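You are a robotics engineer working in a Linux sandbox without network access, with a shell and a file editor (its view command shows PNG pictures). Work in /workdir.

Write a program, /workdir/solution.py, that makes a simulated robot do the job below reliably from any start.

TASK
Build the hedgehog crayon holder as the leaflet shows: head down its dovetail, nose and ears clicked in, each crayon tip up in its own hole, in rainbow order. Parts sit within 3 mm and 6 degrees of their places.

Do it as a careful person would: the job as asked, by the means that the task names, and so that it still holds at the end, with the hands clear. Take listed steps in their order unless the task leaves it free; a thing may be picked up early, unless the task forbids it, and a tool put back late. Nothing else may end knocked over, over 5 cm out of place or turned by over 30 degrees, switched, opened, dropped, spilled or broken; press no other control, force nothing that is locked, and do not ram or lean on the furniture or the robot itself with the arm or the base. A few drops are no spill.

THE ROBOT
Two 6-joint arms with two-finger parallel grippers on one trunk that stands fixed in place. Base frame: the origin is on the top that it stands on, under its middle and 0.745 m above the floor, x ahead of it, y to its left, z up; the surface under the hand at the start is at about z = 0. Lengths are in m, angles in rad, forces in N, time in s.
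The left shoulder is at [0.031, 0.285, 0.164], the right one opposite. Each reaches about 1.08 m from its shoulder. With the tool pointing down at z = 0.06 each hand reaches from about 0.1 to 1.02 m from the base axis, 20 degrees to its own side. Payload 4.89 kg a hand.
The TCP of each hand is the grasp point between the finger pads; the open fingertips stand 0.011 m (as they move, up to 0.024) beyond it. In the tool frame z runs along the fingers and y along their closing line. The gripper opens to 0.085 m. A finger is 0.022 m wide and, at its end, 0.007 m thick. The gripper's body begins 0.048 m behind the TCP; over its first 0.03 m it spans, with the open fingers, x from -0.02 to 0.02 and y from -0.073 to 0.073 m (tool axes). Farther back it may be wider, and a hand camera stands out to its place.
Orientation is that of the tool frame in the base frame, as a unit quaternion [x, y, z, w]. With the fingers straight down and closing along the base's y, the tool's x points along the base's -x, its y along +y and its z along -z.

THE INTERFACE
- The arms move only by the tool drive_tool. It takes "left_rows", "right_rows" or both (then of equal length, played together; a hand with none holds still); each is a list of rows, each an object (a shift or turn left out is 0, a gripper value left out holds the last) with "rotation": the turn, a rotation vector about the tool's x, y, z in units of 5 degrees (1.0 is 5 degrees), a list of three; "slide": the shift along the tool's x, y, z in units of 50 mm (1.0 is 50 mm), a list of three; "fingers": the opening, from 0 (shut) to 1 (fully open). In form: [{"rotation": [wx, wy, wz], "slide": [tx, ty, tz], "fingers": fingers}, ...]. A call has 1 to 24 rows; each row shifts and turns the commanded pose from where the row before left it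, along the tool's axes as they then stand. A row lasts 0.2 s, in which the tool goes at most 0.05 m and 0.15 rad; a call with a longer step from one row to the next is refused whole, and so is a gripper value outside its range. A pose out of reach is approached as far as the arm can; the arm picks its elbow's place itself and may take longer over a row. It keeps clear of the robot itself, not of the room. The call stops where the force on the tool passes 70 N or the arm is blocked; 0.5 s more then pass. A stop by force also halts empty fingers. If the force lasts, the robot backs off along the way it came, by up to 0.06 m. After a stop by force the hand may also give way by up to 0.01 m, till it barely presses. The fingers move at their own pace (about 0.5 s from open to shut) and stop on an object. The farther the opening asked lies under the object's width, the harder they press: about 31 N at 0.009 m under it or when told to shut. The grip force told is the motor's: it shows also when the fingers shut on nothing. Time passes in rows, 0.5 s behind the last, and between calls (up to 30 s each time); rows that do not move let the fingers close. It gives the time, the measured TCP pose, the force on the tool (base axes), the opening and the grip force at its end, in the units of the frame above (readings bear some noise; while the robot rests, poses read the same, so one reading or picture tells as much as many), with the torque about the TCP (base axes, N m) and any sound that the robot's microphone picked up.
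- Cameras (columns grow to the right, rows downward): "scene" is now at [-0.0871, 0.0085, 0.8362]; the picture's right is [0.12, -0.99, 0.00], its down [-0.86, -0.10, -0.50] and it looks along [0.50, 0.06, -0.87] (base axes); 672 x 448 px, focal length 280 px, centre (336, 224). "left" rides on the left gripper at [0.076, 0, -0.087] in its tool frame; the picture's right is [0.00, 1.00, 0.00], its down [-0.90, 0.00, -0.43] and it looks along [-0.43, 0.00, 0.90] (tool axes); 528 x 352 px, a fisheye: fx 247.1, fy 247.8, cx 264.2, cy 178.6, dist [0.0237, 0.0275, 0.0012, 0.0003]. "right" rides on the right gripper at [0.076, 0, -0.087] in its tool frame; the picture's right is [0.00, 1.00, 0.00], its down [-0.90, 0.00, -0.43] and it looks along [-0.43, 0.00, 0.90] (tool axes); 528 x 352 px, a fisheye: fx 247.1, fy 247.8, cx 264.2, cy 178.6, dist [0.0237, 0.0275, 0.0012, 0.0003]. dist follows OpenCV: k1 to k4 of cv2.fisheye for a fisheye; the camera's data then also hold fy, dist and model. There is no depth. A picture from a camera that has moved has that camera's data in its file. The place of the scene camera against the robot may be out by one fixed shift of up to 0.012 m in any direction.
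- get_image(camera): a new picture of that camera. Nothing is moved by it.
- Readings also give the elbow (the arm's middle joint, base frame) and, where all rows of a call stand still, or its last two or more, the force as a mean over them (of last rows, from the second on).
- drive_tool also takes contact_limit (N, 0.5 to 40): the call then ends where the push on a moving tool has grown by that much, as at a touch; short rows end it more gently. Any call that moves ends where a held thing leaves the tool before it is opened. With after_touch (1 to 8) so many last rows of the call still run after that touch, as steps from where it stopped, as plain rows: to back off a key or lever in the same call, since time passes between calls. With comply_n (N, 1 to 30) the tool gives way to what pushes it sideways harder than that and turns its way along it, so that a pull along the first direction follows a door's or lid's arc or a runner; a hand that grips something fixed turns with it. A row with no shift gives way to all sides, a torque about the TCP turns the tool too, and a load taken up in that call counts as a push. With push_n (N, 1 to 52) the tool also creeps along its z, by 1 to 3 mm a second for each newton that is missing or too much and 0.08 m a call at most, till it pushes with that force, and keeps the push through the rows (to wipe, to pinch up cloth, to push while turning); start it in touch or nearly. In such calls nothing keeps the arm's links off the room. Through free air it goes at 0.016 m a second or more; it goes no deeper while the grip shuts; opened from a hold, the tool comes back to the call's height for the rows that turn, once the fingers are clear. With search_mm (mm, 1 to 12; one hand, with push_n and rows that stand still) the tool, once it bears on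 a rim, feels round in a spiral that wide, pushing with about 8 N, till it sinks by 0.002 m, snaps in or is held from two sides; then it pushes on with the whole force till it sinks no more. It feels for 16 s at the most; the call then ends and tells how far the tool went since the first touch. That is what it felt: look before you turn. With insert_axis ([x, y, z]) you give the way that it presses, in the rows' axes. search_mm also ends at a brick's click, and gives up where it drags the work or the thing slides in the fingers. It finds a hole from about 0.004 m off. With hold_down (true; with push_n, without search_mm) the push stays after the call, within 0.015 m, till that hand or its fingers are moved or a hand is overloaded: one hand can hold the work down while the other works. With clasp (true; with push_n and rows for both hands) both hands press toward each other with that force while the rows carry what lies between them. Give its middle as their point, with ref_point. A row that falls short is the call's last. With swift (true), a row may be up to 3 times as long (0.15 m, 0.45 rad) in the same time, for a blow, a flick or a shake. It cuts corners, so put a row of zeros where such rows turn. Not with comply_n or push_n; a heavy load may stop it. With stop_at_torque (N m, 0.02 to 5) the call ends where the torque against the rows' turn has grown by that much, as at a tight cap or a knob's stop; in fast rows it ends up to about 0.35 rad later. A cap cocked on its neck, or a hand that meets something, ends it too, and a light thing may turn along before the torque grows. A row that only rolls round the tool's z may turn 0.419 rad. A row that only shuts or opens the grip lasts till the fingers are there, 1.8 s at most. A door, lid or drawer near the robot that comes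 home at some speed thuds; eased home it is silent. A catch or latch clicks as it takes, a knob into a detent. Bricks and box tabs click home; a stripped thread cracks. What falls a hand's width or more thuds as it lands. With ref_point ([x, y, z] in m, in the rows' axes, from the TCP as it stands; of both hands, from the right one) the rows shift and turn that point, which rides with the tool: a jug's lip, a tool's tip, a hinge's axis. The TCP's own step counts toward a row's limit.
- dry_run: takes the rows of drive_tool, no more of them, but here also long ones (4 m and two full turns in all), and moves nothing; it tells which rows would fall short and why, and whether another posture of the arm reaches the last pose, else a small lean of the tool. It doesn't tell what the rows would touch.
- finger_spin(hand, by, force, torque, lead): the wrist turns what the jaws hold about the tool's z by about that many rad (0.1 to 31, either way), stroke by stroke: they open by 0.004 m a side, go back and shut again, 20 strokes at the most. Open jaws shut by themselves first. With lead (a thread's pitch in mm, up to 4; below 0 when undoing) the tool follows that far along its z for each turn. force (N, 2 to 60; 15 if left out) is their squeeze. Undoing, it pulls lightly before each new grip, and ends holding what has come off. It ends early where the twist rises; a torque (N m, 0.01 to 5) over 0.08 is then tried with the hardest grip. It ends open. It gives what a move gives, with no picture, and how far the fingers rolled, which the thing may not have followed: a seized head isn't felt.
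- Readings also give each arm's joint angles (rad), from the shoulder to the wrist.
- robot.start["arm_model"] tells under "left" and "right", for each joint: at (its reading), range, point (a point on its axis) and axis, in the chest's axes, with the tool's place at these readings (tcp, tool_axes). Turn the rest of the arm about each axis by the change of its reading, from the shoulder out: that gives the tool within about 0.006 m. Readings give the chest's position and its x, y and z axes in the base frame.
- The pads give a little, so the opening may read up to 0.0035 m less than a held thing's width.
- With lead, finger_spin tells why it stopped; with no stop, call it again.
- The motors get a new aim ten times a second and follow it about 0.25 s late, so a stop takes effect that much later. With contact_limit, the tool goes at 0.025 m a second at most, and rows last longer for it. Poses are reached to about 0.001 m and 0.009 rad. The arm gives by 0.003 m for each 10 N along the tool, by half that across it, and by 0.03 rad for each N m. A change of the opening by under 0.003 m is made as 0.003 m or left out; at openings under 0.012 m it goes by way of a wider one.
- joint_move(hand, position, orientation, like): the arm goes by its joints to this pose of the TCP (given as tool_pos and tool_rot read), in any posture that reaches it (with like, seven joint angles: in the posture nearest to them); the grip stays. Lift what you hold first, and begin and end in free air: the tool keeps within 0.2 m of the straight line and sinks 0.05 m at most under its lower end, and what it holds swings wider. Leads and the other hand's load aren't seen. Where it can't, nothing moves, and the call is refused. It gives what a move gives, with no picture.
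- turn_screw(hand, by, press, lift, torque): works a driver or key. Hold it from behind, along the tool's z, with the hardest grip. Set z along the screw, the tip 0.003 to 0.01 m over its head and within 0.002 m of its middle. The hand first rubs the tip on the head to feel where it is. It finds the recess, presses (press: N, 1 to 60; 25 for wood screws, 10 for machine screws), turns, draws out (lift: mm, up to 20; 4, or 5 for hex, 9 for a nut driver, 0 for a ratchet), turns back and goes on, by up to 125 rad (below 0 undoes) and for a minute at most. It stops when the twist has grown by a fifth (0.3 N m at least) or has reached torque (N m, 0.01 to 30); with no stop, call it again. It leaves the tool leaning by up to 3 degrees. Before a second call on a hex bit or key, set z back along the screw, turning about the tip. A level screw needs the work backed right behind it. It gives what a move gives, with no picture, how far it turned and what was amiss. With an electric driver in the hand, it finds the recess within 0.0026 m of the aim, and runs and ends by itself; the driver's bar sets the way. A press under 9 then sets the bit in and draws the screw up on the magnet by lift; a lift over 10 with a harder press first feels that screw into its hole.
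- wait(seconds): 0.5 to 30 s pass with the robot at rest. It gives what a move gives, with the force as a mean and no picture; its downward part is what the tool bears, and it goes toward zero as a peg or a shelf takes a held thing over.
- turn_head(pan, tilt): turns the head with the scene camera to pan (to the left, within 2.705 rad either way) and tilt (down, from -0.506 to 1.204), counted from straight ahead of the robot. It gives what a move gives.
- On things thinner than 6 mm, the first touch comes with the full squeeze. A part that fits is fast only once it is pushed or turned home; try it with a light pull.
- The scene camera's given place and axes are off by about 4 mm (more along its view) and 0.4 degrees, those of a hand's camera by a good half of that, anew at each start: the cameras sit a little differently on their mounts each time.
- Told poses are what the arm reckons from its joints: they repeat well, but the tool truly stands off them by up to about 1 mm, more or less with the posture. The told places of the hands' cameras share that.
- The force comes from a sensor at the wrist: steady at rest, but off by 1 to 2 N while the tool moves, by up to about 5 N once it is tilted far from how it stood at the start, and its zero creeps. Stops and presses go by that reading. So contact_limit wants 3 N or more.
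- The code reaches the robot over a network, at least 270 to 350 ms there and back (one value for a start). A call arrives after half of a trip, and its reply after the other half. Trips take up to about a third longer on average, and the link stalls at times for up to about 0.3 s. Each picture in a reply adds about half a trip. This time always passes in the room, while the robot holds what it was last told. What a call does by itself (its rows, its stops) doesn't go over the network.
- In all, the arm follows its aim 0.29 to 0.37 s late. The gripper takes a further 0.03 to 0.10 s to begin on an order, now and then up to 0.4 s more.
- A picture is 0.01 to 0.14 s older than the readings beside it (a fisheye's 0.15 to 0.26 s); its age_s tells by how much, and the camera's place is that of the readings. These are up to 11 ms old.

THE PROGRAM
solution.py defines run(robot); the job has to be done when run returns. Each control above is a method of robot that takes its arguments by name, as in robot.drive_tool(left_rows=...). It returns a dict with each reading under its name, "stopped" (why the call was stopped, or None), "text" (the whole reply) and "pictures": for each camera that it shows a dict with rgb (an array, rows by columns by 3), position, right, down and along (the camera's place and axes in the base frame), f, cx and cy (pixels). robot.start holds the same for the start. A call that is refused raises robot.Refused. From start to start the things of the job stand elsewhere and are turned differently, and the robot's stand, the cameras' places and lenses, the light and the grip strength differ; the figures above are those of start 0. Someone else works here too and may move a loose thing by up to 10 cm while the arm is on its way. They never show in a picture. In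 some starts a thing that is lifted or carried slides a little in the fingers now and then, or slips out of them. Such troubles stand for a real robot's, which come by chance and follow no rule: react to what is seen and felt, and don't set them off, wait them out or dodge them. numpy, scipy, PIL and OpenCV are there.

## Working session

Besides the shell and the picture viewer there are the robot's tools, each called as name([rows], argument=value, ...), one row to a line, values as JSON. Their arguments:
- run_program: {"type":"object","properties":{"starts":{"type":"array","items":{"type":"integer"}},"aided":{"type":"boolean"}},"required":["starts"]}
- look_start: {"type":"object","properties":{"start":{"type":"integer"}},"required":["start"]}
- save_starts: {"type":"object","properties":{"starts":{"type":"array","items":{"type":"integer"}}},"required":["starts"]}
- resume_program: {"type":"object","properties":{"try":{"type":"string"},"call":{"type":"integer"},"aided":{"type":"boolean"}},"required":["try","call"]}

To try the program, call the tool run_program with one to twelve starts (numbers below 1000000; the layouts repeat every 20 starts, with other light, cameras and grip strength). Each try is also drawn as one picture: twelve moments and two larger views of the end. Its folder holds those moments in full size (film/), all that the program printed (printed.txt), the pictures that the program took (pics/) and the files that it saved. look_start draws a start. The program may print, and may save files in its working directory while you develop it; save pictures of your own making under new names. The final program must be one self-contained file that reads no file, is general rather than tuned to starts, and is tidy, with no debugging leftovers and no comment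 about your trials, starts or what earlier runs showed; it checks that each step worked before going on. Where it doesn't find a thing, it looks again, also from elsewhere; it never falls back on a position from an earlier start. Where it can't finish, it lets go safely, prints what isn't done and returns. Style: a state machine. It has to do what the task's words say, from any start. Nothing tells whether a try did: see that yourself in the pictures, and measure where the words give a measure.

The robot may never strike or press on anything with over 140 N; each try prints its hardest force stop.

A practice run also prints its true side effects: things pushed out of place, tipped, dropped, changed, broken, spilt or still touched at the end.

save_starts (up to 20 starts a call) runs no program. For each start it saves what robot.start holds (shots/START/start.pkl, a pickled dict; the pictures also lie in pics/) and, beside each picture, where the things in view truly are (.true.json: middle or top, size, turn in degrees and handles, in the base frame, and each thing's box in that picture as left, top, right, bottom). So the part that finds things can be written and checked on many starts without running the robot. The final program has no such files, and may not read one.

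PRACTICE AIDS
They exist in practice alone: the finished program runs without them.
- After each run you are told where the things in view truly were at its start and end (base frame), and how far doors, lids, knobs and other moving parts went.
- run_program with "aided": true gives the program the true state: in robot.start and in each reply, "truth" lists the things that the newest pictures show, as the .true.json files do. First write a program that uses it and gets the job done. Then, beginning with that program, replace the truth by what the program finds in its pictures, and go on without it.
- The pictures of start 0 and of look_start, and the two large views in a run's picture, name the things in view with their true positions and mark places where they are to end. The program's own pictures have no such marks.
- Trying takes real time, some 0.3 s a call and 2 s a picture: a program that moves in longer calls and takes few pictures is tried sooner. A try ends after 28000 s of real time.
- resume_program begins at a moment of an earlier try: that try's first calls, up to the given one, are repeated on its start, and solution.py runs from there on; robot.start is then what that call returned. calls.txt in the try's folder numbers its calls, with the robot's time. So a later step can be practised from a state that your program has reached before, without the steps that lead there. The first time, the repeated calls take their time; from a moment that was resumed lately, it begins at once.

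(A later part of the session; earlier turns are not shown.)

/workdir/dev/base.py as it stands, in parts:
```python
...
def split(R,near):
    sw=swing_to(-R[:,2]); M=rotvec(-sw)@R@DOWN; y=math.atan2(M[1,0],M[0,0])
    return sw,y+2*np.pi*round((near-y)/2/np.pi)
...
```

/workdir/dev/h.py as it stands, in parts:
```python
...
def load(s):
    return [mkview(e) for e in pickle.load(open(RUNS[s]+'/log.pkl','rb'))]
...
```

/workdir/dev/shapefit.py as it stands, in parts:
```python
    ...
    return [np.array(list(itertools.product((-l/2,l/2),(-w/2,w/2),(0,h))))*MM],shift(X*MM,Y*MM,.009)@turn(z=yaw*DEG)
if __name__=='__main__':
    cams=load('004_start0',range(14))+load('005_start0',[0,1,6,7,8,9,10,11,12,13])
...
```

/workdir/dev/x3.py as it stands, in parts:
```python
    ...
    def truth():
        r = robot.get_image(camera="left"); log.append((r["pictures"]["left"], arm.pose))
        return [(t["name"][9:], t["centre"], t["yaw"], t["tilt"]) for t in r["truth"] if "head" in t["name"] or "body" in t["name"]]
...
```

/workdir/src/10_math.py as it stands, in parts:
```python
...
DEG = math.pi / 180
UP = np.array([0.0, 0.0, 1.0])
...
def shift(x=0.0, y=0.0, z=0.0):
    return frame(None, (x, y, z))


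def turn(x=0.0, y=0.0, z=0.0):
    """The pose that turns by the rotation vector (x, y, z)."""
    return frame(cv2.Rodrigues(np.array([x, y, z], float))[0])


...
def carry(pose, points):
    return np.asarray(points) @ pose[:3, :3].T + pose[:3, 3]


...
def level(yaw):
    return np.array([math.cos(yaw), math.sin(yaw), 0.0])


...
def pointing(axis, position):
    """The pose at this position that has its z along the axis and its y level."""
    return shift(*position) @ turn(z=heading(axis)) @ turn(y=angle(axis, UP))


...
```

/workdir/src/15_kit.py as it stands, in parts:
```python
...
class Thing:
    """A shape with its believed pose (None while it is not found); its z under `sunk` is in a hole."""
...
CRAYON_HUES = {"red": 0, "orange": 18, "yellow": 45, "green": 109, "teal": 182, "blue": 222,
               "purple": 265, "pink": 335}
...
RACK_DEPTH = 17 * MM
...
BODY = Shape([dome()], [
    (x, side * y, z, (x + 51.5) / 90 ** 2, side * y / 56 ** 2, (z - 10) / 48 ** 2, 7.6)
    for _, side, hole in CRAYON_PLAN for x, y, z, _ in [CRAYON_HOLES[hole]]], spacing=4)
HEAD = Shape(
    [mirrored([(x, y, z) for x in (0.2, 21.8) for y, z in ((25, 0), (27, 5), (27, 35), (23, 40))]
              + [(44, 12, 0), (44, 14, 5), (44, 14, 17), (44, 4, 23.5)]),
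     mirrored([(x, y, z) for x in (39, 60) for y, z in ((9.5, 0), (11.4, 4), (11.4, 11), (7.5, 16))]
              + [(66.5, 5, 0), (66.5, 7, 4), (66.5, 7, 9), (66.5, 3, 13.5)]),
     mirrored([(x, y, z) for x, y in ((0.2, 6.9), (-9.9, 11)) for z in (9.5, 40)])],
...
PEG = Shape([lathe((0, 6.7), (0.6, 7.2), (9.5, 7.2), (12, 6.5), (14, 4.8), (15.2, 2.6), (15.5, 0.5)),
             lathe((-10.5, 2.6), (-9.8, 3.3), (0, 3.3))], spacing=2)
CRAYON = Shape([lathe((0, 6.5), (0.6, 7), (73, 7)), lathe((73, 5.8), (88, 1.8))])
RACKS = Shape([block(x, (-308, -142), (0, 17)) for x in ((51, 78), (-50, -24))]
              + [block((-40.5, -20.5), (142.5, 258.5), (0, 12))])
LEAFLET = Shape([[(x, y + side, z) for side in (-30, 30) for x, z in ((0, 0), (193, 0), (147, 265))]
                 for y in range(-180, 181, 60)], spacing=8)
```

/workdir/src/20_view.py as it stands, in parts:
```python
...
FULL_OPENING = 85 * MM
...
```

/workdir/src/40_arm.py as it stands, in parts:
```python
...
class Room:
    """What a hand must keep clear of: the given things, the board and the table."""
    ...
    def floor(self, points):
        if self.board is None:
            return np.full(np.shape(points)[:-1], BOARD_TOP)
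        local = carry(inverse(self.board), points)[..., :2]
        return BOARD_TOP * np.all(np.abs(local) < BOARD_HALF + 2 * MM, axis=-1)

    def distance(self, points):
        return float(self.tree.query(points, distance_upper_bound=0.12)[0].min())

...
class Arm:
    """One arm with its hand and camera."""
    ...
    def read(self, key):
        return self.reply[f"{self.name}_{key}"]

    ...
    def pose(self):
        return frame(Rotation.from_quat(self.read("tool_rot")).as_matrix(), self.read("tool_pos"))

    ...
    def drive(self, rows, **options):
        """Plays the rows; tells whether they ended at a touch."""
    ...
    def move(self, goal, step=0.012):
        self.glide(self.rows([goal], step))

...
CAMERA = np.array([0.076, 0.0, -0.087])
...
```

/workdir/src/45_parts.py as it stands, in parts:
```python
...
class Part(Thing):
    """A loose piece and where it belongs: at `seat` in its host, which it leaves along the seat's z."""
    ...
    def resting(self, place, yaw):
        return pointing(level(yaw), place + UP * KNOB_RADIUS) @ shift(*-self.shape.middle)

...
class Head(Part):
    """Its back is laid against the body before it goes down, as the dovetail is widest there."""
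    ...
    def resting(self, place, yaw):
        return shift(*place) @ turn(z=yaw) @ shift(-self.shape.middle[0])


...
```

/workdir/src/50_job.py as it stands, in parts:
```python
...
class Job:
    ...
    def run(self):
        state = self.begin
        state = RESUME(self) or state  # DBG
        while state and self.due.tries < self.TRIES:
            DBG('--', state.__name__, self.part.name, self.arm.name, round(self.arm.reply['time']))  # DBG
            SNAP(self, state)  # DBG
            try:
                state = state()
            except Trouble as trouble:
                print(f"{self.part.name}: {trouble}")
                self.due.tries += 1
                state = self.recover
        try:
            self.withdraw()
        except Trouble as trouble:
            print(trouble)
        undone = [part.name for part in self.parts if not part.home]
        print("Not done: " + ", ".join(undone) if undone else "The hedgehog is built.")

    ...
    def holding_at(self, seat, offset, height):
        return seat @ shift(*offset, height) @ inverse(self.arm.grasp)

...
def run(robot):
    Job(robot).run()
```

```bash
cd /workdir && cat build.sh dev/tail.py dev/h.py dev/o2.py dev/ed.py dev/d.sh dev/s.py tab.py; python tab.py; ls runs | tail -20; nproc
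```

```text
#!/bin/bash
cd /workdir
if [ "$1" = final ]; then cat src/*.py | grep -v '# DBG$' > solution.py; else cat src/*.py dev/tail.py > solution.py; fi
python -m py_compile solution.py && wc -l solution.py


# ======== development logging
import pickle, traceback, time as _time
np.set_printoptions(suppress=True, linewidth=200)
_OUT = []
def _truth_of(thing, truth):
    key = {'left ear': ' ear', 'right ear': ' ear'}.get(thing.name, thing.name)
    c = [t for t in truth or [] if key in t['name']]
    return min(c, key=lambda t: np.linalg.norm(t['centre'] - thing.middle)) if c else None
def DBG(*a, thing=None, views=None):
    a = list(a)
    if thing is not None:
        a.append((thing.middle / MM).round(1)); a.append('yaw %.1f' % (heading(thing.pose[:3, 0 if thing.shape.spots else 2]) / DEG))
        t = _truth_of(thing, _LOG.log[-1]['truth'])
        if t: a += ['err', ((thing.middle - t['centre']) / MM).round(1), 'T', t['yaw'], t['tilt']]
        _LOG.fits.append((len(_LOG.log) - 1, thing.name, thing.pose.copy(), [getattr(v, 'index', None) for v in views]))
    _OUT.append(' '.join(str(x) for x in a))
_SNAPS = []; _RESUME = None
def SNAP(j, state):
    N = lambda t: t and t.name
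    _OUT[-1] += ' #%d' % _LOG.n
    _SNAPS.append(pickle.dumps(dict(call=_LOG.n, state=state.__name__, arm=j.arm.name, due=j.due.name, part=j.part.name,
        hold=j.hold and vars(j.hold), job={k: v for k, v in vars(j).items() if k in ('spin', 'origin', 'fitting', 'misses')},
        arms=[dict({k: getattr(a, k) for k in ('aim', 'mount', 'calibrated', 'grasp', 'snapped')}, load=N(a.load)) for a in j.arms],
        things={t.name: {k: v for k, v in vars(t).items() if k in ('pose', 'sunk', 'leeway', 'placed', 'pressed', 'home', 'reviewed', 'tries')} for t in (j.racks, j.leaflet, j.body, *j.parts)})))
def RESUME(j):
    if not _RESUME: return None
    s = pickle.loads(_RESUME); T = {t.name: t for t in (j.racks, j.leaflet, j.body, *j.parts)}
    for n, d in s['things'].items(): vars(T[n]).update(d)
    for p in j.parts:
        if p.home: p.host.spots = [x for x in p.host.spots if x is not p.spot]
    for a, d in zip(j.arms, s['arms']):
        vars(a).update(d); a.load = T.get(d['load'])
        if a.name == s['arm']: j.arm = a
    j.due, j.part = T[s['due']], T[s['part']]; vars(j).update(s['job'])
    if s['hold']: j.hold = Hold(None, 0, 0); vars(j.hold).update(s['hold'])
    _LOG.n = s['call']; _LOG.log.append(dict(truth=None))
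    return getattr(j, s['state'])
class Log:
    def __init__(s, robot): s.r = robot; s.start = robot.start; s.log = []; s.fits = []; s.state = robot.start; s.n = 0
    def drive_tool(s, **k):
        s.state = r = s.r.drive_tool(**k); s.n += 1
        for l in r['text'].split('\n'):
            if not l.startswith(('time', 'left_', 'right_', 'chest', 'head pan', 'left joints', 'right joints')) and not l.endswith(': touch'): _OUT.append('   >> %d %s' % (s.n, l[:150]))
        return r
    def dry_run(s, **k):
        s.n += 1; r = s.r.dry_run(**k)
        if 'every row' not in r['text']: _OUT.append('   >> dry ' + r['text'][:120])
        return r
    def wait(s, **k):
        s.n += 1; return s.r.wait(**k)
    def get_image(s, camera):
        r = s.r.get_image(camera=camera); s.n += 1
        s.log.append(dict(tag=None, hand=camera, pic=r['pictures'][camera], truth=r.get('truth'), state={k: v for k, v in s.state.items() if k not in ('pictures', 'truth', 'text')}))
        _OUT.append('   pic %d (call %d)' % (len(s.log) - 1, s.n)); return r
_picture = Arm.picture
def _pic(self):
    v = _picture(self); v.index = len(_LOG.log) - 1; _LOG.log[-1].update(mount=self.mount.copy(), things=[(t.name, t.pose.copy()) for t in _JOB.things()], grasp=self.grasp if self.load else None); return v
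Arm.picture = _pic
_print = print
def print(*a): _OUT.append('!! ' + ' '.join(map(str, a))); _print(*[str(x)[:110] for x in a])
def run(robot):
    global _LOG, _JOB
    if _RESUME: robot.start.setdefault('arm_model', START['arm_model']); robot.start.setdefault('chest position', [0, 0, 0.164])
    _LOG = Log(robot); t0 = _time.process_time()
    try:
        _JOB = Job(_LOG); _JOB.run()
    except BaseException:
        _OUT.append(traceback.format_exc()); _print(traceback.format_exc()[-600:])
    finally:
        _OUT.append('cpu %.0f calls %d' % (_time.process_time() - t0, _LOG.n))
        open('dbg.txt', 'w').write('\n'.join(_OUT) + '\n'); pickle.dump(_LOG.log, open('log.pkl', 'wb')); pickle.dump(_SNAPS, open('snaps.pkl', 'wb')); pickle.dump(_LOG.fits, open('fits.pkl', 'wb'))
import sys,pickle,glob,time,os
DBG=lambda *a,**k:print(*a)
for f in sorted(glob.glob('/workdir/src/*.py')): exec(compile(open(f).read(),f,'exec'))
sys.path.insert(0,'/workdir/dev')
from mont import mont
from PIL import Image
np.set_printoptions(suppress=True,linewidth=170,precision=2)
RUNS={int(d.split('start')[1]):d for d in glob.glob('/workdir/runs/01[34]_start*')}
def mkview(e,mount=np.zeros(6)):
    s=e['state'];h=e['hand']
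    tool=frame(Rotation.from_quat(s[h+'_tool_rot']).as_matrix(),s[h+'_tool_pos'])
    v=View(h,e['pic'],mount,tool,min(s[h+'_width'],.085)); v.tag=e['tag']; v.hand=h; v.truth=e['truth']; return v
def load(s):
    return [mkview(e) for e in pickle.load(open(RUNS[s]+'/log.pkl','rb'))]
def truths(V):
    T={}
    for v in V:
        for t in v.truth: T[(t['name'],tuple(np.round(t['centre'],2)))]=t
    T=list(T.values()); get=lambda k:[t for t in T if k in t['name']]
    c=np.array(get('pink')[0]['centre']); o={}
    o['board']=shift(c[0]-.065,c[1]+.156,.009)
    b=get('body')[0]; o['body']=shift(*b['centre'][:2],.009)@turn(z=(b['yaw']+180)*DEG)@shift(.0705)
    h=get('head')[0]; o['head']=shift(*h['centre'][:2],.009)@turn(z=(h['yaw']+180)*DEG)@shift(-.028)
    o['leaflet']=get('leaflet')[0]; o['pegs']=get(' ear')+get('nose'); o['crayons']=get('crayon')
    return o
def err(a,b):
    d=inverse(b)@a; return np.r_[d[:3,3]/MM,rotation_vector(d)[2]/DEG].round(1)
exec(open('/workdir/dev/h.py').read())
L = pickle.load(open(glob.glob('runs/021*')[0] + '/log.pkl', 'rb'))
class Fake: start = pickle.load(open('/workdir/shots/0/start.pkl','rb'))
def job(e):
    j = Job(Fake); D = dict(e['things'])
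    for t in (j.racks, j.leaflet, j.body, *j.parts): t.pose = D.get(t.name)
    return j
DBG = lambda *a, thing=None, views=None: print(*a, '' if thing is None else (thing.middle / MM).round(1))
for i in (47, 56):
    j = job(L[i]); p = j.crayons[0]; p.sunk = RACK_DEPTH; j.match(p, [mkview(L[i], L[i]['mount'])], (3, 3, 0, .1, .1, 0))
for I in ([59], [60], [59, 60], [61], [62]):
    j = job(L[I[0]]); j.height_in_seat(j.crayons[0], [mkview(L[i], L[i]['mount']) for i in I])
for i in (57, 58):
    j = job(L[i]); p = j.crayons[0]; v = mkview(L[i], L[i]['mount']); p.pose = b = v.tool @ L[57]['grasp']; j.match(p, [v], p.slack); print((inverse(b) @ p.pose)[:3, 3] / MM, rotation_vector(inverse(b) @ p.pose) / DEG, [t['centre'] for t in L[i]['truth'] if 'pink' in t['name']])
def sub(path, old, new, count=1):
    path = '/workdir/src/' + path
    s = open(path).read()
    assert s.count(old) >= 1, (path, old[:60])
    open(path, 'w').write(s.replace(old, new, count))
def between(path, a, b, new):
    path = '/workdir/src/' + path
    s = open(path).read()
    i = s.index(a); j = s.index(b, i) if b else len(s)
    open(path, 'w').write(s[:i] + new + s[j:])
#!/bin/bash
grep -v -E "^   pic|knob|as was asked|^-- (choose|plan)" /workdir/runs/$1*/dbg.txt | cut -c1-${2:-120}
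# compact per-part summary of a run
import sys, glob, re
for d in sorted(glob.glob('/workdir/runs/%s*' % sys.argv[1])):
    print('==', d.split('/')[-1]); line = ''; t = 0
    for l in open(d + '/dbg.txt'):
        l = l.rstrip(); w = l.split()
        if l.startswith('--'):
            s = w[1]; t = w[-1]
            if s == 'accept': print(' ', ' '.join(w[2:]), '|' + line); line = ''
            elif s in ('set_aside', 'survey', 'put_back', 'review', 'calibrate'): line += ' ' + s.upper()
            elif s in ('verify', 'line_up', 'inspect'): line += ' ' + s[0]
        elif l.startswith('  probe'):
            v = re.findall(r'\[([^\]]*)\]', l); line += ' p(%s)' % ','.join('%.1f' % float(x) for x in v[1].split())
        elif l.startswith('  in hand'):
            v = re.findall(r'\[([^\]]*)\]', l); a = [float(x) for x in v[0].split()]; r = [float(x) for x in v[1].split()]
            if max(map(abs, a)) > 1.5 or max(map(abs, r)) > 1: line += ' hand%s%s' % (a, r)
        elif l.startswith('  wriggle'): line += ' w%s>%s' % (w[1], w[2])
        elif l.startswith('  press'): line += ' P' + w[1] + ('s' if w[3] == 'True' else '')
        elif l.startswith('  match') and float(re.search(r' (\d\.\d\d) ', l).group(1)) < 0.5 and 'board' not in l: line += ' {%s}' % re.search(r'match (.*? \d\.\d\d)', l).group(1)
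        elif l.startswith('!!'): line += ' <%s@%s>' % (l[3:90], t)
        elif l.startswith('   >>') and not re.search('as was asked|heard: snap', l): line += ' [%s]' % l[6:90]
        elif l.startswith(('cpu', 'Trace', '  File')) or 'Error' in l: line += ' ' + l[:120]
    print(' ', line)
import json,pickle
for s in range(20):
    T={}
    for c in ('scene','left','right'):
        for t in json.load(open(f'shots/{s}/pics/000_{c}.true.json'))['things']:
            T[(t['name'],tuple(t['centre']))]=t
    d=pickle.load(open(f'shots/{s}/start.pkl','rb'))
    print('--',s,d['left_tool_pos'],d['right_tool_pos'],d['head pan, tilt'],d['pictures']['scene']['position'],d['pictures']['scene']['f'],d['pictures']['left']['f'])
    cr=[]
    for (n,c),t in sorted(T.items()):
        if 'crayon' in n: cr.append(f"{n.split()[0]}{c[:2]}" + (f" t{t['tilt']} z{c[2]}" if t['tilt'] or c[2]!=0.053 else ''))
        else: print('   ',n[9:],c,t['size'],t['yaw'],t['tilt'],t['foot_top_z'])
    print('   ',' '.join(cr))
-- 0 [0.5302, 0.1829, 0.3711] [0.5007, -0.2536, 0.3595] [0.115, 1.045] [-0.0871  0.0085  0.8362] 279.7 247.1
    body (0.365, -0.029, 0.038) [0.141, 0.111, 0.058] -90.0 0 [0.009, 0.067]
    ear (0.313, 0.114, 0.016) [0.014, 0.014, 0.026] 139.0 90 [0.009, 0.024]
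    ear (0.48, 0.18, 0.016) [0.014, 0.014, 0.026] -58.0 90 [0.009, 0.024]
    head (0.389, 0.122, 0.029) [0.076, 0.054, 0.04] 57.0 0 [0.009, 0.049]
    leaflet (0.638, 0.0, 0.133) [0.42, 0.193, 0.265] -89.0 0 [0.0, 0.265]
    nose (0.305, 0.341, 0.016) [0.014, 0.014, 0.026] 93.0 90 [0.009, 0.024]
    blue(0.41, -0.248) green(0.31, -0.156) orange(0.31, -0.248) pink(0.41, -0.156) purple(0.31, -0.202) red(0.41, -0.202) teal(0.31, -0.294) yellow(0.41, -0.294)
-- 1 [0.5887, 0.1656, 0.3351] [0.6524, -0.3925, 0.307] [0.105, 1.1] [-0.0913  0.0072  0.8323] 286.5 247.1
    body (0.315, -0.029, 0.038) [0.141, 0.111, 0.058] -90.0 0 [0.009, 0.067]
    ear (0.325, 0.113, 0.016) [0.014, 0.014, 0.026] -155.0 90 [0.009, 0.024]
    ear (0.447, 0.001, 0.016) [0.014, 0.014, 0.026] -110.0 90 [0.009, 0.024]
    head (0.324, 0.201, 0.029) [0.076, 0.054, 0.04] -40.0 0 [0.009, 0.049]
    leaflet (0.585, 0.0, 0.133) [0.42, 0.193, 0.265] -90.0 0 [0.0, 0.265]
    nose (0.255, 0.28, 0.016) [0.014, 0.014, 0.026] -171.0 90 [0.009, 0.024]
    blue(0.36, -0.248) green(0.26, -0.156) orange(0.26, -0.248) pink(0.36, -0.156) purple(0.26, -0.202) red(0.36, -0.202) teal(0.26, -0.294) yellow(0.36, -0.294)
-- 2 [0.5104, 0.233, 0.3253] [0.5758, -0.3454, 0.3298] [-0.016, 1.084] [-0.0896 -0.0011  0.8335] 303.9 247.1
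    body (0.315, -0.029, 0.038) [0.141, 0.111, 0.058] -90.0 0 [0.009, 0.067]
    ear (0.306, 0.174, 0.016) [0.014, 0.014, 0.026] 14.0 90 [0.009, 0.024]
    ear (0.312, 0.129, 0.016) [0.014, 0.014, 0.026] -70.0 90 [0.009, 0.024]
    head (0.391, 0.155, 0.029) [0.076, 0.054, 0.04] 31.0 0 [0.009, 0.049]
    leaflet (0.593, 0.015, 0.133) [0.42, 0.193, 0.265] -89.0 0 [0.0, 0.265]
    nose (0.293, 0.307, 0.016) [0.014, 0.014, 0.026] -21.0 90 [0.009, 0.024]
    blue(0.36, -0.248) green(0.26, -0.156) orange(0.26, -0.248) pink(0.36, -0.156) purple(0.26, -0.202) red(0.36, -0.202) teal(0.26, -0.294) yellow(0.36, -0.294)
-- 3 [0.5749, 0.3038, 0.3015] [0.6687, -0.2895, 0.264] [-0.34, 1.201] [-0.1027 -0.0202  0.8258] 284.3 247.1
    ear (0.313, 0.231, 0.016) [0.014, 0.014, 0.026] 33.0 90 [0.009, 0.024]
    ear (0.359, 0.154, 0.016) [0.014, 0.014, 0.026] 160.0 90 [0.009, 0.024]
    head (0.397, 0.249, 0.029) [0.076, 0.054, 0.04] 168.0 0 [0.009, 0.049]
    leaflet (0.594, -0.028, 0.133) [0.42, 0.193, 0.265] -89.0 0 [0.0, 0.265]
    nose (0.308, 0.28, 0.016) [0.014, 0.014, 0.026] 13.0 90 [0.009, 0.024]
    blue(0.36, -0.198) green(0.26, -0.106) orange(0.26, -0.198) pink(0.36, -0.106) purple(0.26, -0.152) red(0.36, -0.152) teal(0.26, -0.244) yellow(0.36, -0.244)
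-- 4 [0.6156, 0.4422, 0.3659] [0.553, -0.0924, 0.3096] [0.185, 1.044] [-0.0877  0.0135  0.8364] 306.3 247.1
    body (0.365, 0.072, 0.038) [0.141, 0.111, 0.058] -90.0 0 [0.009, 0.067]
    ear (0.318, 0.181, 0.016) [0.014, 0.014, 0.026] -20.0 90 [0.009, 0.024]
    ear (0.474, 0.135, 0.016) [0.014, 0.014, 0.026] -21.0 90 [0.009, 0.024]
    head (0.443, 0.204, 0.029) [0.076, 0.054, 0.04] 61.0 0 [0.009, 0.049]
    kit board (0.345, 0.1, 0.013) [0.74, 0.31, 0.025] -90.0 0 [0.0, 0.025]
    leaflet (0.644, 0.073, 0.133) [0.42, 0.193, 0.265] -90.0 0 [0.0, 0.265]
    nose (0.306, 0.402, 0.016) [0.014, 0.014, 0.026] -100.0 90 [0.009, 0.024]
    blue(0.41, -0.148) green(0.31, -0.056) orange(0.31, -0.148) pink(0.41, -0.056) purple(0.31, -0.102) red(0.41, -0.102) teal(0.31, -0.194) yellow(0.41, -0.194)
-- 5 [0.5206, 0.2094, 0.3338] [0.5347, -0.168, 0.2911] [0.033, 1.052] [-0.0871  0.0025  0.8357] 322.0 247.1
    body (0.365, 0.071, 0.038) [0.141, 0.111, 0.058] -90.0 0 [0.009, 0.067]
    ear (0.352, 0.316, 0.016) [0.014, 0.014, 0.026] 133.0 90 [0.009, 0.024]
    ear (0.488, 0.314, 0.016) [0.014, 0.014, 0.026] 97.0 90 [0.009, 0.024]
    head (0.398, 0.239, 0.029) [0.076, 0.054, 0.04] -49.0 0 [0.009, 0.049]
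    kit board (0.345, 0.1, 0.013) [0.74, 0.31, 0.025] -90.0 0 [0.0, 0.025]
    leaflet (0.635, 0.128, 0.133) [0.42, 0.193, 0.265] -88.0 0 [0.0, 0.265]
    nose (0.293, 0.177, 0.016) [0.014, 0.014, 0.026] -154.0 90 [0.009, 0.024]
    blue(0.41, -0.148) green(0.31, -0.056) orange(0.31, -0.148) pink(0.41, -0.056) purple(0.31, -0.102) red(0.41, -0.102) teal(0.31, -0.194) yellow(0.41, -0.194)
-- 6 [0.5519, 0.2203, 0.274] [0.6184, -0.3745, 0.3656] [0.166, 1.1] [-0.0919  0.0115  0.8324] 288.8 247.1
    body (0.365, -0.029, 0.038) [0.141, 0.111, 0.058] -90.0 0 [0.009, 0.067]
    ear (0.409, 0.065, 0.016) [0.014, 0.014, 0.026] 124.0 90 [0.009, 0.024]
    ear (0.478, -0.001, 0.016) [0.014, 0.014, 0.026] -54.0 90 [0.009, 0.024]
    head (0.419, 0.191, 0.029) [0.076, 0.054, 0.04] 92.0 0 [0.009, 0.049]
    kit board (0.345, 0.0, 0.013) [0.74, 0.31, 0.025] -90.0 0 [0.0, 0.025]
    leaflet (0.645, 0.087, 0.133) [0.42, 0.193, 0.265] -89.0 0 [0.0, 0.265]
    nose (0.399, 0.272, 0.016) [0.014, 0.014, 0.026] 148.0 90 [0.009, 0.024]
    blue(0.41, -0.248) green(0.31, -0.156) orange(0.31, -0.248) pink(0.41, -0.156) purple(0.31, -0.202) red(0.41, -0.202) teal(0.31, -0.294) yellow(0.41, -0.294)
-- 7 [0.538, 0.1594, 0.3675] [0.525, -0.1968, 0.3438] [-0.073, 1.025] [-0.0852 -0.0055  0.8378] 313.9 247.1
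    body (0.365, -0.029, 0.038) [0.141, 0.111, 0.058] -90.0 0 [0.009, 0.067]
    ear (0.464, 0.124, 0.016) [0.014, 0.014, 0.026] -36.0 90 [0.009, 0.024]
    ear (0.469, 0.038, 0.016) [0.014, 0.014, 0.026] -48.0 90 [0.009, 0.024]
    head (0.387, 0.179, 0.029) [0.076, 0.054, 0.04] 122.0 0 [0.009, 0.049]
    kit board (0.345, 0.0, 0.013) [0.74, 0.31, 0.025] -90.0 0 [0.0, 0.025]
    leaflet (0.645, 0.058, 0.133) [0.42, 0.193, 0.265] -90.0 0 [0.0, 0.265]
    nose (0.351, 0.335, 0.016) [0.014, 0.014, 0.026] -76.0 90 [0.009, 0.024]
    blue(0.41, -0.248) green(0.31, -0.156) orange(0.31, -0.248) pink(0.41, -0.156) purple(0.31, -0.202) red(0.41, -0.202) teal(0.31, -0.294) yellow(0.41, -0.294)
-- 8 [0.5772, 0.392, 0.2666] [0.5465, -0.1253, 0.3199] [0.007, 1.08] [-8.940e-02  5.000e-04  8.336e-01] 276.8 247.1
    body (0.315, 0.072, 0.038) [0.141, 0.111, 0.058] -90.0 0 [0.009, 0.067]
    ear (0.398, 0.163, 0.016) [0.014, 0.014, 0.026] 52.0 90 [0.009, 0.024]
    ear (0.448, 0.144, 0.016) [0.014, 0.014, 0.026] 166.0 90 [0.009, 0.024]
    head (0.332, 0.25, 0.029) [0.076, 0.054, 0.04] 69.0 0 [0.009, 0.049]
    leaflet (0.592, 0.065, 0.133) [0.42, 0.193, 0.265] -91.0 0 [0.0, 0.265]
    nose (0.316, 0.335, 0.016) [0.014, 0.014, 0.026] -138.0 90 [0.009, 0.024]
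    blue(0.36, -0.148) green(0.26, -0.056) orange(0.26, -0.148) pink(0.36, -0.056) purple(0.26, -0.102) red(0.36, -0.102) teal(0.26, -0.194) yellow(0.36, -0.194)
-- 9 [0.5988, 0.2295, 0.3098] [0.5079, -0.238, 0.3346] [-0.131, 1.068] [-0.089  -0.0093  0.8346] 268.3 247.1
    body (0.365, -0.029, 0.038) [0.141, 0.111, 0.058] -90.0 0 [0.009, 0.067]
    ear (0.448, 0.033, 0.016) [0.014, 0.014, 0.026] -63.0 90 [0.009, 0.024]
    ear (0.535, 0.082, 0.011) [0.014, 0.014, 0.026] -107.0 130 [-0.005, 0.027]
    head (0.401, 0.141, 0.029) [0.076, 0.054, 0.04] -125.0 0 [0.009, 0.049]
    kit board (0.345, 0.0, 0.013) [0.74, 0.31, 0.025] -90.0 0 [0.0, 0.025]
    leaflet (0.639, -0.03, 0.133) [0.42, 0.193, 0.265] -89.0 0 [0.0, 0.265]
    nose (0.328, 0.314, 0.016) [0.014, 0.014, 0.026] 179.0 90 [0.009, 0.024]
    blue(0.41, -0.248) green(0.31, -0.156) orange(0.31, -0.248) pink(0.41, -0.156) purple(0.31, -0.202) red(0.41, -0.202) teal(0.31, -0.294) yellow(0.41, -0.294)
-- 10 [0.5605, 0.025, 0.2656] [0.4922, -0.3837, 0.3206] [-0.457, 1.096] [-0.0977 -0.0306  0.8326] 256.5 247.1
    body (0.365, -0.129, 0.038) [0.141, 0.111, 0.058] -90.0 0 [0.009, 0.067]
    ear (0.363, 0.061, 0.016) [0.014, 0.014, 0.026] -16.0 90 [0.009, 0.024]
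    ear (0.443, 0.098, 0.016) [0.014, 0.014, 0.026] 80.0 90 [0.009, 0.024]
    head (0.409, 0.006, 0.029) [0.076, 0.054, 0.04] 7.0 0 [0.009, 0.049]
    kit board (0.345, -0.1, 0.013) [0.74, 0.31, 0.025] -90.0 0 [0.0, 0.025]
    leaflet (0.642, -0.093, 0.133) [0.42, 0.193, 0.265] -89.0 0 [0.0, 0.265]
    nose (0.329, 0.193, 0.016) [0.014, 0.014, 0.026] 140.0 90 [0.009, 0.024]
    blue(0.41, -0.348) green(0.31, -0.256) orange(0.31, -0.348) pink(0.41, -0.256) purple(0.31, -0.302) red(0.41, -0.302) teal(0.31, -0.394) yellow(0.41, -0.394)
-- 11 [0.6515, 0.3322, 0.2891] [0.5174, -0.2163, 0.3633] [0.154, 1.11] [-0.0925  0.0106  0.8317] 299.2 247.1
    ear (0.33, 0.13, 0.016) [0.014, 0.014, 0.026] -11.0 90 [0.009, 0.024]
    ear (0.369, 0.186, 0.016) [0.014, 0.014, 0.026] -23.0 90 [0.009, 0.024]
    head (0.346, 0.26, 0.029) [0.076, 0.054, 0.04] 155.0 0 [0.009, 0.049]
    leaflet (0.585, 0.072, 0.133) [0.42, 0.193, 0.265] -88.0 0 [0.0, 0.265]
    nose (0.255, 0.119, 0.016) [0.014, 0.014, 0.026] 155.0 90 [0.009, 0.024]
    blue(0.36, -0.198) green(0.26, -0.106) orange(0.26, -0.198) pink(0.36, -0.106) purple(0.26, -0.152) red(0.36, -0.152) teal(0.26, -0.244) yellow(0.36, -0.244)
-- 12 [0.5171, 0.2172, 0.2936] [0.5901, -0.2335, 0.2837] [0.22, 0.929] [-0.0801  0.0178  0.8453] 317.7 247.1
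    body (0.365, 0.021, 0.038) [0.141, 0.111, 0.058] -90.0 0 [0.009, 0.067]
    ear (0.447, -0.024, 0.016) [0.014, 0.014, 0.026] -115.0 90 [0.009, 0.024]
    ear (0.473, 0.006, 0.016) [0.014, 0.014, 0.026] 12.0 90 [0.009, 0.024]
    head (0.417, 0.214, 0.029) [0.076, 0.054, 0.04] 14.0 0 [0.009, 0.049]
    kit board (0.345, 0.05, 0.013) [0.74, 0.31, 0.025] -90.0 0 [0.0, 0.025]
    leaflet (0.635, 0.05, 0.133) [0.42, 0.193, 0.265] -90.0 0 [0.0, 0.265]
    nose (0.295, 0.36, 0.016) [0.014, 0.014, 0.026] -134.0 90 [0.009, 0.024]
    blue(0.41, -0.198) green(0.31, -0.106) orange(0.31, -0.198) pink(0.41, -0.106) purple(0.31, -0.152) red(0.41, -0.152) teal(0.31, -0.244) yellow(0.41, -0.244)
-- 13 [0.5646, 0.2686, 0.2615] [0.5004, -0.2533, 0.2677] [0.042, 0.956] [-0.0802  0.0033  0.843 ] 310.0 247.1
    body (0.365, -0.029, 0.038) [0.141, 0.111, 0.058] -90.0 0 [0.009, 0.067]
    ear (0.387, 0.144, 0.016) [0.014, 0.014, 0.026] 159.0 90 [0.009, 0.024]
    ear (0.483, 0.134, 0.016) [0.014, 0.014, 0.026] 90.0 90 [0.009, 0.024]
    head (0.458, 0.209, 0.029) [0.076, 0.054, 0.04] -152.0 0 [0.009, 0.049]
    kit board (0.345, 0.0, 0.013) [0.74, 0.31, 0.025] -90.0 0 [0.0, 0.025]
    leaflet (0.644, -0.054, 0.133) [0.42, 0.193, 0.265] -90.0 0 [0.0, 0.265]
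    nose (0.351, 0.296, 0.016) [0.014, 0.014, 0.026] 14.0 90 [0.009, 0.024]
    blue(0.41, -0.248) green(0.31, -0.156) orange(0.31, -0.248) pink(0.41, -0.156) purple(0.31, -0.202) red(0.41, -0.202) teal(0.31, -0.294) yellow(0.41, -0.294)
-- 14 [0.5426, 0.1436, 0.3389] [0.5197, -0.2102, 0.3263] [0.164, 1.094] [-0.0913  0.0114  0.8328] 272.5 247.1
    body (0.315, 0.021, 0.038) [0.141, 0.111, 0.058] -90.0 0 [0.009, 0.067]
    ear (0.403, 0.227, 0.016) [0.014, 0.014, 0.026] 67.0 90 [0.009, 0.024]
    ear (0.427, 0.14, 0.016) [0.014, 0.014, 0.026] 86.0 90 [0.009, 0.024]
    head (0.419, -0.043, 0.029) [0.076, 0.054, 0.04] 84.0 0 [0.009, 0.049]
    kit board (0.295, 0.05, 0.013) [0.74, 0.31, 0.025] -90.0 0 [0.0, 0.025]
    leaflet (0.591, 0.114, 0.133) [0.42, 0.193, 0.265] -89.0 0 [0.0, 0.265]
    nose (0.256, 0.326, 0.016) [0.014, 0.014, 0.026] -75.0 90 [0.009, 0.024]
    blue(0.36, -0.198) green(0.26, -0.106) orange(0.26, -0.198) pink(0.36, -0.106) purple(0.26, -0.152) red(0.36, -0.152) teal(0.26, -0.244) yellow(0.36, -0.244)
-- 15 [0.5371, 0.1624, 0.3523] [0.639, -0.2737, 0.3258] [-0.288, 0.84] [-0.0761 -0.0249  0.8529] 264.6 247.1
    body (0.365, -0.029, 0.038) [0.141, 0.111, 0.058] -90.0 0 [0.009, 0.067]
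    ear (0.411, 0.101, 0.016) [0.014, 0.014, 0.026] -138.0 90 [0.009, 0.024]
    ear (0.417, 0.064, 0.016) [0.014, 0.014, 0.026] 169.0 90 [0.009, 0.024]
    head (0.403, 0.199, 0.029) [0.076, 0.054, 0.04] -105.0 0 [0.009, 0.049]
    kit board (0.345, 0.0, 0.013) [0.74, 0.31, 0.025] -90.0 0 [0.0, 0.025]
    leaflet (0.64, -0.006, 0.133) [0.42, 0.193, 0.265] -91.0 0 [0.0, 0.265]
    nose (0.368, 0.28, 0.016) [0.014, 0.014, 0.026] -92.0 90 [0.009, 0.024]
    blue(0.41, -0.248) green(0.31, -0.156) orange(0.31, -0.248) pink(0.41, -0.156) purple(0.31, -0.202) red(0.41, -0.202) teal(0.31, -0.294) yellow(0.41, -0.294)
-- 16 [0.5239, 0.2013, 0.3663] [0.574, -0.332, 0.3006] [0.049, 1.066] [-0.0884  0.0035  0.8347] 294.8 247.1
    body (0.315, 0.021, 0.038) [0.141, 0.111, 0.058] -90.0 0 [0.009, 0.067]
    ear (0.327, 0.136, 0.016) [0.014, 0.014, 0.026] 91.0 90 [0.009, 0.024]
    ear (0.352, 0.199, 0.016) [0.014, 0.014, 0.026] -175.0 90 [0.009, 0.024]
    head (0.435, -0.03, 0.029) [0.076, 0.054, 0.04] 92.0 0 [0.009, 0.049]
    leaflet (0.586, 0.081, 0.133) [0.42, 0.193, 0.265] -91.0 0 [0.0, 0.265]
    nose (0.441, 0.292, 0.016) [0.014, 0.014, 0.026] -176.0 90 [0.009, 0.024]
    blue(0.36, -0.198) green(0.26, -0.106) orange(0.26, -0.198) pink(0.36, -0.106) purple(0.26, -0.152) red(0.36, -0.152) teal(0.26, -0.244) yellow(0.36, -0.244)
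-- 17 [0.5426, 0.2487, 0.3184] [0.5611, -0.2221, 0.3149] [-0.122, 1.04] [-0.0867 -0.009   0.8366] 315.2 247.1
    body (0.365, -0.029, 0.038) [0.141, 0.111, 0.058] -90.0 0 [0.009, 0.067]
    ear (0.468, 0.113, 0.016) [0.014, 0.014, 0.026] 120.0 90 [0.009, 0.024]
    ear (0.523, 0.159, 0.007) [0.014, 0.014, 0.026] -24.0 90 [0.0, 0.015]
    head (0.374, 0.177, 0.029) [0.076, 0.054, 0.04] 75.0 0 [0.009, 0.049]
    kit board (0.345, 0.0, 0.013) [0.74, 0.31, 0.025] -90.0 0 [0.0, 0.025]
    leaflet (0.637, -0.011, 0.133) [0.42, 0.193, 0.265] -89.0 0 [0.0, 0.265]
    nose (0.381, 0.328, 0.016) [0.014, 0.014, 0.026] -89.0 90 [0.009, 0.024]
    blue(0.41, -0.248) green(0.31, -0.156) orange(0.31, -0.248) pink(0.41, -0.156) purple(0.31, -0.202) red(0.41, -0.202) teal(0.31, -0.294) yellow(0.41, -0.294)
-- 18 [0.5266, 0.1941, 0.3611] [0.537, -0.1625, 0.2657] [-0.07, 1.077] [-0.0892 -0.0049  0.8339] 295.5 247.1
    body (0.315, 0.021, 0.038) [0.141, 0.111, 0.058] -90.0 0 [0.009, 0.067]
    ear (0.27, -0.075, 0.016) [0.014, 0.014, 0.026] 60.0 90 [0.009, 0.024]
    ear (0.439, -0.081, 0.016) [0.014, 0.014, 0.026] -180.0 90 [0.009, 0.024]
    head (0.423, 0.134, 0.029) [0.076, 0.054, 0.04] 76.0 0 [0.009, 0.049]
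    kit board (0.295, 0.05, 0.013) [0.74, 0.31, 0.025] -90.0 0 [0.0, 0.025]
    leaflet (0.588, 0.078, 0.133) [0.42, 0.193, 0.265] -91.0 0 [0.0, 0.265]
    nose (0.4, 0.339, 0.016) [0.014, 0.014, 0.026] 158.0 90 [0.009, 0.024]
    blue(0.36, -0.198) green(0.26, -0.106) orange(0.26, -0.198) pink(0.36, -0.106) purple(0.26, -0.152) red(0.36, -0.152) teal(0.26, -0.244) yellow(0.36, -0.244)
-- 19 [0.4749, 0.0095, 0.2691] [0.4417, -0.5548, 0.2902] [-0.367, 1.087] [-0.0945 -0.0251  0.8333] 315.9 247.1
    body (0.315, -0.129, 0.038) [0.141, 0.111, 0.058] -90.0 0 [0.009, 0.067]
    ear (0.336, 0.039, 0.016) [0.014, 0.014, 0.026] 119.0 90 [0.009, 0.024]
    ear (0.418, 0.0, 0.016) [0.014, 0.014, 0.026] -70.0 90 [0.009, 0.024]
    head (0.263, 0.014, 0.029) [0.076, 0.054, 0.04] 1.0 0 [0.009, 0.049]
    kit board (0.295, -0.1, 0.013) [0.74, 0.31, 0.025] -90.0 0 [0.0, 0.025]
    leaflet (0.593, -0.177, 0.133) [0.42, 0.193, 0.265] -91.0 0 [0.0, 0.265]
    nose (0.305, 0.127, 0.016) [0.014, 0.014, 0.026] -8.0 90 [0.009, 0.024]
    blue(0.36, -0.348) green(0.26, -0.256) orange(0.26, -0.348) pink(0.36, -0.256) purple(0.26, -0.302) red(0.36, -0.302) teal(0.26, -0.394) yellow(0.36, -0.394)
014_start17
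014_start18
014_start3
014_start6
014_start8
015_start0
016_start0
017_start0
018_start0
019_start0
020_start0
021_start0
022_start0
022_start11
023_start11
023_start14
023_start16
023_start17
023_start18
023_start9
2
```

```bash
cd /workdir && cat > dev/sim.py <<'EOF'
# kinematic offline run of the state machine: no pictures, no errors; tests the planning only
import sys, json, pickle, glob, time
LOG = []
DBG = lambda *a, **k: LOG.append(' '.join(map(str, a)))
SNAP = lambda *a: None
RESUME = lambda j: None
for f in sorted(glob.glob('/workdir/src/*.py')): exec(compile(open(f).read(), f, 'exec'))
np.set_printoptions(suppress=True, linewidth=170, precision=3)
_print = print
def print(*a): LOG.append('!! ' + ' '.join(map(str, a)))

def layout(s):
    T = {}
    for c in ('scene', 'left', 'right'):
        for t in json.load(open(f'/workdir/shots/{s}/pics/000_{c}.true.json'))['things']: T[(t['name'], tuple(t['centre']))] = t
    T = list(T.values()); get = lambda k: [t for t in T if k in t['name']]
    c = np.array(get('pink')[0]['centre']); o = {}
    o['board'] = shift(c[0] - .065, c[1] + .156, .009)
    o['body'] = shift(o['board'][0, 3] + .02, o['board'][1, 3] - .029, .009) @ turn(z=90 * DEG) @ shift(.0705)
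    h = get('head')[0]; o['head'] = shift(*h['centre'][:2], .009) @ turn(z=(h['yaw'] + 180) * DEG) @ shift(-.028)
    l = get('leaflet')[0]; o['leaflet'] = shift(*l['centre'][:2], 0) @ turn(z=(l['yaw'] + 90) * DEG) @ shift(-.0965)
    for n, t in zip(('nose', 'right ear', 'left ear'), get('nose') + get(' ear')):
        o[n] = pointing(level(t['yaw'] * DEG + PEGFLIP) * math.sin(t['tilt'] * DEG) + UP * math.cos(t['tilt'] * DEG), np.array(t['centre']) + (0, 0, .0002)) @ shift(*-PEG.middle)
    for t in get('crayon'):
        n = [k for k in CRAYON_HUES if t['name'].startswith(k)]
        if n: o[n[0]] = shift(*t['centre'][:2], .009) @ turn(z=-math.pi / 2)
    return o
PEGFLIP = 0
class Fake:
    def __init__(s, n): s.start = pickle.load(open(f'/workdir/shots/{n}/start.pkl', 'rb'))
class V:
    def __init__(s, tool): s.tool = tool; s.eye = carry(tool, CAMERA); s.camera = None
def _drive(self, rows, **o):
    self.reply = dict(self.reply); n = self.name
    self.reply[n + '_tool_pos'] = self.aim[:3, 3].copy(); self.reply[n + '_tool_rot'] = Rotation.from_matrix(self.aim[:3, :3]).as_quat()
    for r in rows:
        if 'fingers' in r: self.reply[n + '_width'] = r['fingers'] * FULL_OPENING
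    JOB.clock += 0.2 * len(rows) + 0.9; self.reply['time'] = JOB.clock
    if self.load: self.load.pose = self.pose @ self.grasp
    return False
Arm.drive = _drive
Arm.reaches = lambda self, poses: True
Arm.picture = lambda self: V(self.pose)
def _open(self, w):
    self.drive([{'fingers': (w or JOB.hold.width) / FULL_OPENING}])
Arm.set_opening = _open
_feel = Arm.feel
def feel(self, a, b, step, force):
    if force >= 12: self.snapped = True; return True
    return _feel(self, a, b, step, force)
Arm.feel = feel
class Sim(Job):
    clock = 0
    def match(self, thing, views, leeway, **o): return True
    def read_overview(self):
        for t in (self.racks, self.leaflet, self.body, *self.parts):
            if t.pose is None: t.pose = self.truth[t.name]
        for p in self.parts:
            if not p.home:
                p.leeway = None
                if p in self.crayons and p.pose[2, 2] > .99: p.leeway, p.sunk = (3, 3, 0, .1, .1, 0), RACK_DEPTH
    def find_pegs(self, *a): pass
    def find_crayon(self, *a): pass
    def feel_in(self, seat, entry, stop=0.0):
        self.arm.move(self.holding_at(seat, (0, 0), stop)); return stop
def simulate(truth, n=0):
    global JOB
    LOG.clear(); JOB = Sim(Fake(n)); JOB.truth = truth; t = time.process_time(); JOB.run()
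    ev = []
    for l in LOG:
        w = l.split()
        if l.startswith('!!'): ev.append('<' + l[3:].replace('The hedgehog is built.', 'OK') + '>')
        elif w[0] == '--' and w[1] in ('set_aside', 'put_back', 'line_up'): ev.append({'line_up': '', 'set_aside': 'ASIDE:', 'put_back': 'BACK:'}[w[1]] + ''.join(x[:2] for x in w[2:-2]) + w[-2][0].upper())
    return '%4d %3d ' % (JOB.clock, time.process_time() - t) + ' '.join(ev)
def scatter(seed):
    """a layout with its loose parts moved by up to 10 cm"""
    rng = np.random.default_rng(seed); o = layout(seed % 20)
    shapes = dict(board=RACKS, leaflet=LEAFLET, body=BODY, head=HEAD, nose=PEG); shapes.update({'left ear': PEG, 'right ear': PEG}); shapes.update({k: CRAYON for k in CRAYON_HUES})
    for n in ('head', 'nose', 'left ear', 'right ear'):
        room = Room([Thing(k, shapes[k], p) for k, p in o.items() if k != n], o['board'])
        for _ in range(100):
            c = carry(o[n], shapes[n].middle) + level(rng.uniform(0, 7)) * rng.uniform(0, .1); yaw = rng.uniform(0, 7)
            c[2] = room.floor(c)
            p = Head.resting(Thing('', HEAD), c, yaw) if n == 'head' else Part.resting(Thing('', PEG), c, yaw)
            sk = carry(p, shapes[n].skin)
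            if room.distance(sk) > .008 and np.ptp(room.floor(sk)) == 0 and (n != 'head' or c[2] > 0): o[n] = p; break
    return o
def one(s):
    return '%3d ' % s + simulate(layout(s) if s < 20 else scatter(s), s % 20)
if __name__ == '__main__':
    from multiprocessing import Pool
    S = eval('list(%s)' % sys.argv[1])
    with Pool(2) as p:
        for l in p.imap(one, S): _print(l[:400], flush=True)
EOF
python - <<'EOF'
import re
# which way does the truth's yaw point for a peg? compare with the fits of run 023
import glob
for d in sorted(glob.glob('/workdir/runs/023*')):
    for l in open(d+'/dbg.txt'):
        if re.match(r'  match (nose|left ear|right ear)', l) and ' 90' in l[-5:]:
            print(l.strip()[:130]); break
EOF
```

```text
match nose 0.80  [255.3 119.   17.1] yaw -26.7 err [ 0.3 -0.   1.1] T 155.0 90
match nose 0.89  [256.5 326.1  16.3] yaw 102.3 err [0.5 0.1 0.3] T -76.0 90
match left ear 0.82  [327.3 136.3  16.7] yaw 93.0 err [0.3 0.3 0.7] T 91.0 90
match nose 0.80  [381.9 327.5  18.3] yaw 88.3 err [ 0.9 -0.5  2.3] T -89.0 90
match nose 0.81  [400.  339.1  17.4] yaw -22.1 err [-0.   0.1  1.4] T 158.0 90
match nose 0.82  [327.9 313.5  17.2] yaw -2.8 err [-0.1 -0.5  1.2] T 179.0 90
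```

```bash
cd /workdir && for d in runs/023* runs/022*; do echo $d; grep -E "^  match (nose|left ear|right ear)" $d/dbg.txt | grep " 90$" | awk '{print $2,$3,$(NF-1), $0}' | sed -E 's/^(\S+ \S+ \S+).*yaw (\S+).*/\1 fit \2/' | awk '!s[$1 $3]++' | head -5; done
```

```text
runs/023_start11
nose 0.80 155.0 fit -26.7
right ear -11.0 fit -10.9
nose 0.81 -65.0 fit 42.3
right ear -20.0 fit 89.8
right ear -35.0 fit 43.3
runs/023_start14
nose 0.89 -76.0 fit 102.3
runs/023_start16
left ear 91.0 fit 93.0
nose 0.86 -176.0 fit 2.7
nose 0.92 -52.0 fit 90.2
right ear -175.0 fit -179.7
right ear -21.0 fit 45.2
runs/023_start17
nose 0.80 -89.0 fit 88.3
nose 0.89 -55.0 fit 46.6
right ear 121.0 fit 121.7
left ear -24.0 fit -115.5
left ear 132.0 fit 41.8
runs/023_start18
nose 0.81 158.0 fit -22.1
nose 0.86 -65.0 fit 42.0
nose 0.89 -49.0 fit 44.4
right ear 61.0 fit 62.1
right ear -21.0 fit 46.5
runs/023_start9
nose 0.82 179.0 fit -2.8
right ear -63.0 fit -65.9
left ear 138.0 fit 46.6
runs/022_start0
nose 0.86 93.0 fit -86.0
right ear -59.0 fit -60.2
right ear -22.0 fit 46.8
left ear 139.0 fit 138.9
left ear -21.0 fit 46.1
runs/022_start11
nose 0.80 155.0 fit -25.2
left ear -11.0 fit -10.4
nose 0.82 -65.0 fit 44.0
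right ear -24.0 fit -25.2
right ear -21.0 fit 44.5
```

```bash
cd /workdir && sed -i "s/level(t\['yaw'\] \* DEG + PEGFLIP)/level((t['yaw'] + 180 * (n == 'nose') - 91 * (t['centre'][2] < .009)) * DEG)/" dev/sim.py && time python dev/sim.py "range(20)"
```

```text
  0  580  16 heL noL ASIDE:rieaL rieaL ASIDE:leeaL leeaL piR puR blR teR grR yeR orR reR <OK>
  1  505  26 ASIDE:leeaL heL noL ASIDE:rieaL rieaL ASIDE:leeaL ASIDE:leeaL ASIDE:leeaL ASIDE:leeaL ASIDE:leeaL ASIDE:leeaL ASIDE:leeaL ASIDE:leeaL <Not done: left ear, pink, purple, blue, teal, green, yellow, orange, red>
  2  506  24 ASIDE:rieaL heL ASIDE:noL noL rieaL ASIDE:leeaL ASIDE:leeaL ASIDE:leeaL ASIDE:leeaL ASIDE:leeaL ASIDE:leeaL ASIDE:leeaL ASIDE:leeaL <Not done: left ear, pink, purple, blue, teal, green, yellow, orange, red>
  3  624  30 ASIDE:rieaR heR ASIDE:noL noL ASIDE:rieaL rieaL ASIDE:leeaR ASIDE:leeaL ASIDE:leeaL ASIDE:leeaL ASIDE:leeaL ASIDE:leeaL ASIDE:leeaL ASIDE:leeaL <Not done: left ear, pink, purple, blue, teal, green, yellow, orange, red>
  4  513  24 ASIDE:leeaL heL noL ASIDE:rieaL rieaL ASIDE:leeaL ASIDE:leeaL ASIDE:leeaL ASIDE:leeaL ASIDE:leeaL ASIDE:leeaL ASIDE:leeaL ASIDE:leeaL <Not done: left ear, pink, purple, blue, teal, green, yellow, orange, red>
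  5  540  30 heL ASIDE:noL noL <right ear: there is no room to take hold of it> <right ear: there is no room to take hold of it> <right ear: there is no room to take hold of it> <right ear: there is no room to take hold of it> <right ear: there is no room to take hold of it> <right ear: there is no room to take hold of it> <right ear: there is no room to take hold of it> <right ear: there is no ro
  6  638  19 ASIDE:rieaL heL ASIDE:noL noL ASIDE:rieaL rieaL ASIDE:leeaL leeaL piR puR blR teR grR yeR orR reR <OK>
  7  617  17 heL ASIDE:noL noL ASIDE:rieaL rieaL ASIDE:leeaL leeaL piR puR blR teR grR yeR orR reR <OK>
  8  453  21 heL noL rieaL ASIDE:leeaL ASIDE:leeaL ASIDE:leeaL ASIDE:leeaL ASIDE:leeaL ASIDE:leeaL ASIDE:leeaL ASIDE:leeaL <Not done: left ear, pink, purple, blue, teal, green, yellow, orange, red>
  9  615  21 heL noL rieaL <left ear: there is no room to take hold of it> <left ear: there is no room to take hold of it> <left ear: there is no room to take hold of it> <left ear: there is no room to take hold of it> <left ear: there is no room to take hold of it> <left ear: there is no room to take hold of it> <left ear: there is no room to take hold of it> <left ear: there is no room to take h
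 10  508  23 heL noL rieaL ASIDE:leeaL ASIDE:leeaL ASIDE:leeaL ASIDE:leeaL ASIDE:leeaL ASIDE:leeaL ASIDE:leeaL ASIDE:leeaL <Not done: left ear, pink, purple, blue, teal, green, yellow, orange, red>
 11  542  29 ASIDE:noL ASIDE:rieaL heR noL rieaL ASIDE:leeaL ASIDE:leeaL ASIDE:leeaL ASIDE:leeaL ASIDE:leeaL ASIDE:leeaL ASIDE:leeaL ASIDE:leeaL <Not done: left ear, pink, purple, blue, teal, green, yellow, orange, red>
 12  575  20 heL noL ASIDE:rieaL rieaL ASIDE:leeaL leeaL piR puR blR teR grR yeR orR reR <OK>
 13  645  15 heL ASIDE:noR noL rieaL ASIDE:leeaR leeaL piR puR blR teR grR yeR orR reR <OK>
 14  494   7 heR <nose: there is no room to take hold of it> <nose: there is no room to take hold of it> <nose: there is no room to take hold of it> <nose: there is no room to take hold of it> <nose: there is no room to take hold of it> <nose: there is no room to take hold of it> <nose: there is no room to take hold of it> <nose: there is no room to take hold of it> <Not done: nose, right ear, lef
 15  599  18 ASIDE:rieaL heL noL rieaL ASIDE:leeaL leeaL piR puR blR teR grR yeR orR reR <OK>
 16  540  25 ASIDE:leeaL heL ASIDE:noL noL ASIDE:rieaL rieaL ASIDE:leeaL ASIDE:leeaL ASIDE:leeaL ASIDE:leeaL ASIDE:leeaL ASIDE:leeaL ASIDE:leeaL ASIDE:leeaL <Not done: left ear, pink, purple, blue, teal, green, yellow, orange, red>
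 17  565  12 heL noL rieaR leeaL piR puR blR teR grR yeR orR reR <OK>
 18  593  29 heL ASIDE:noL noL ASIDE:rieaR <right ear: the right hand finds no free way> rieaL ASIDE:leeaR ASIDE:leeaL ASIDE:leeaL ASIDE:leeaL ASIDE:leeaL ASIDE:leeaL ASIDE:leeaL ASIDE:leeaL <Not done: left ear, pink, purple, blue, teal, green, yellow, orange, red>
 19  585  17 heL ASIDE:noL noL ASIDE:rieaL rieaL leeaL piR <purple: there is no room to take hold of it> <purple: there is no room to take hold of it> <purple: there is no room to take hold of it> <purple: there is no room to take hold of it> <purple: there is no room to take hold of it> <purple: there is no room to take hold of it> <purple: there is no room to take hold of it> <purple: there is n
real	3m44.971s
user	7m7.702s
sys	0m5.198s
```

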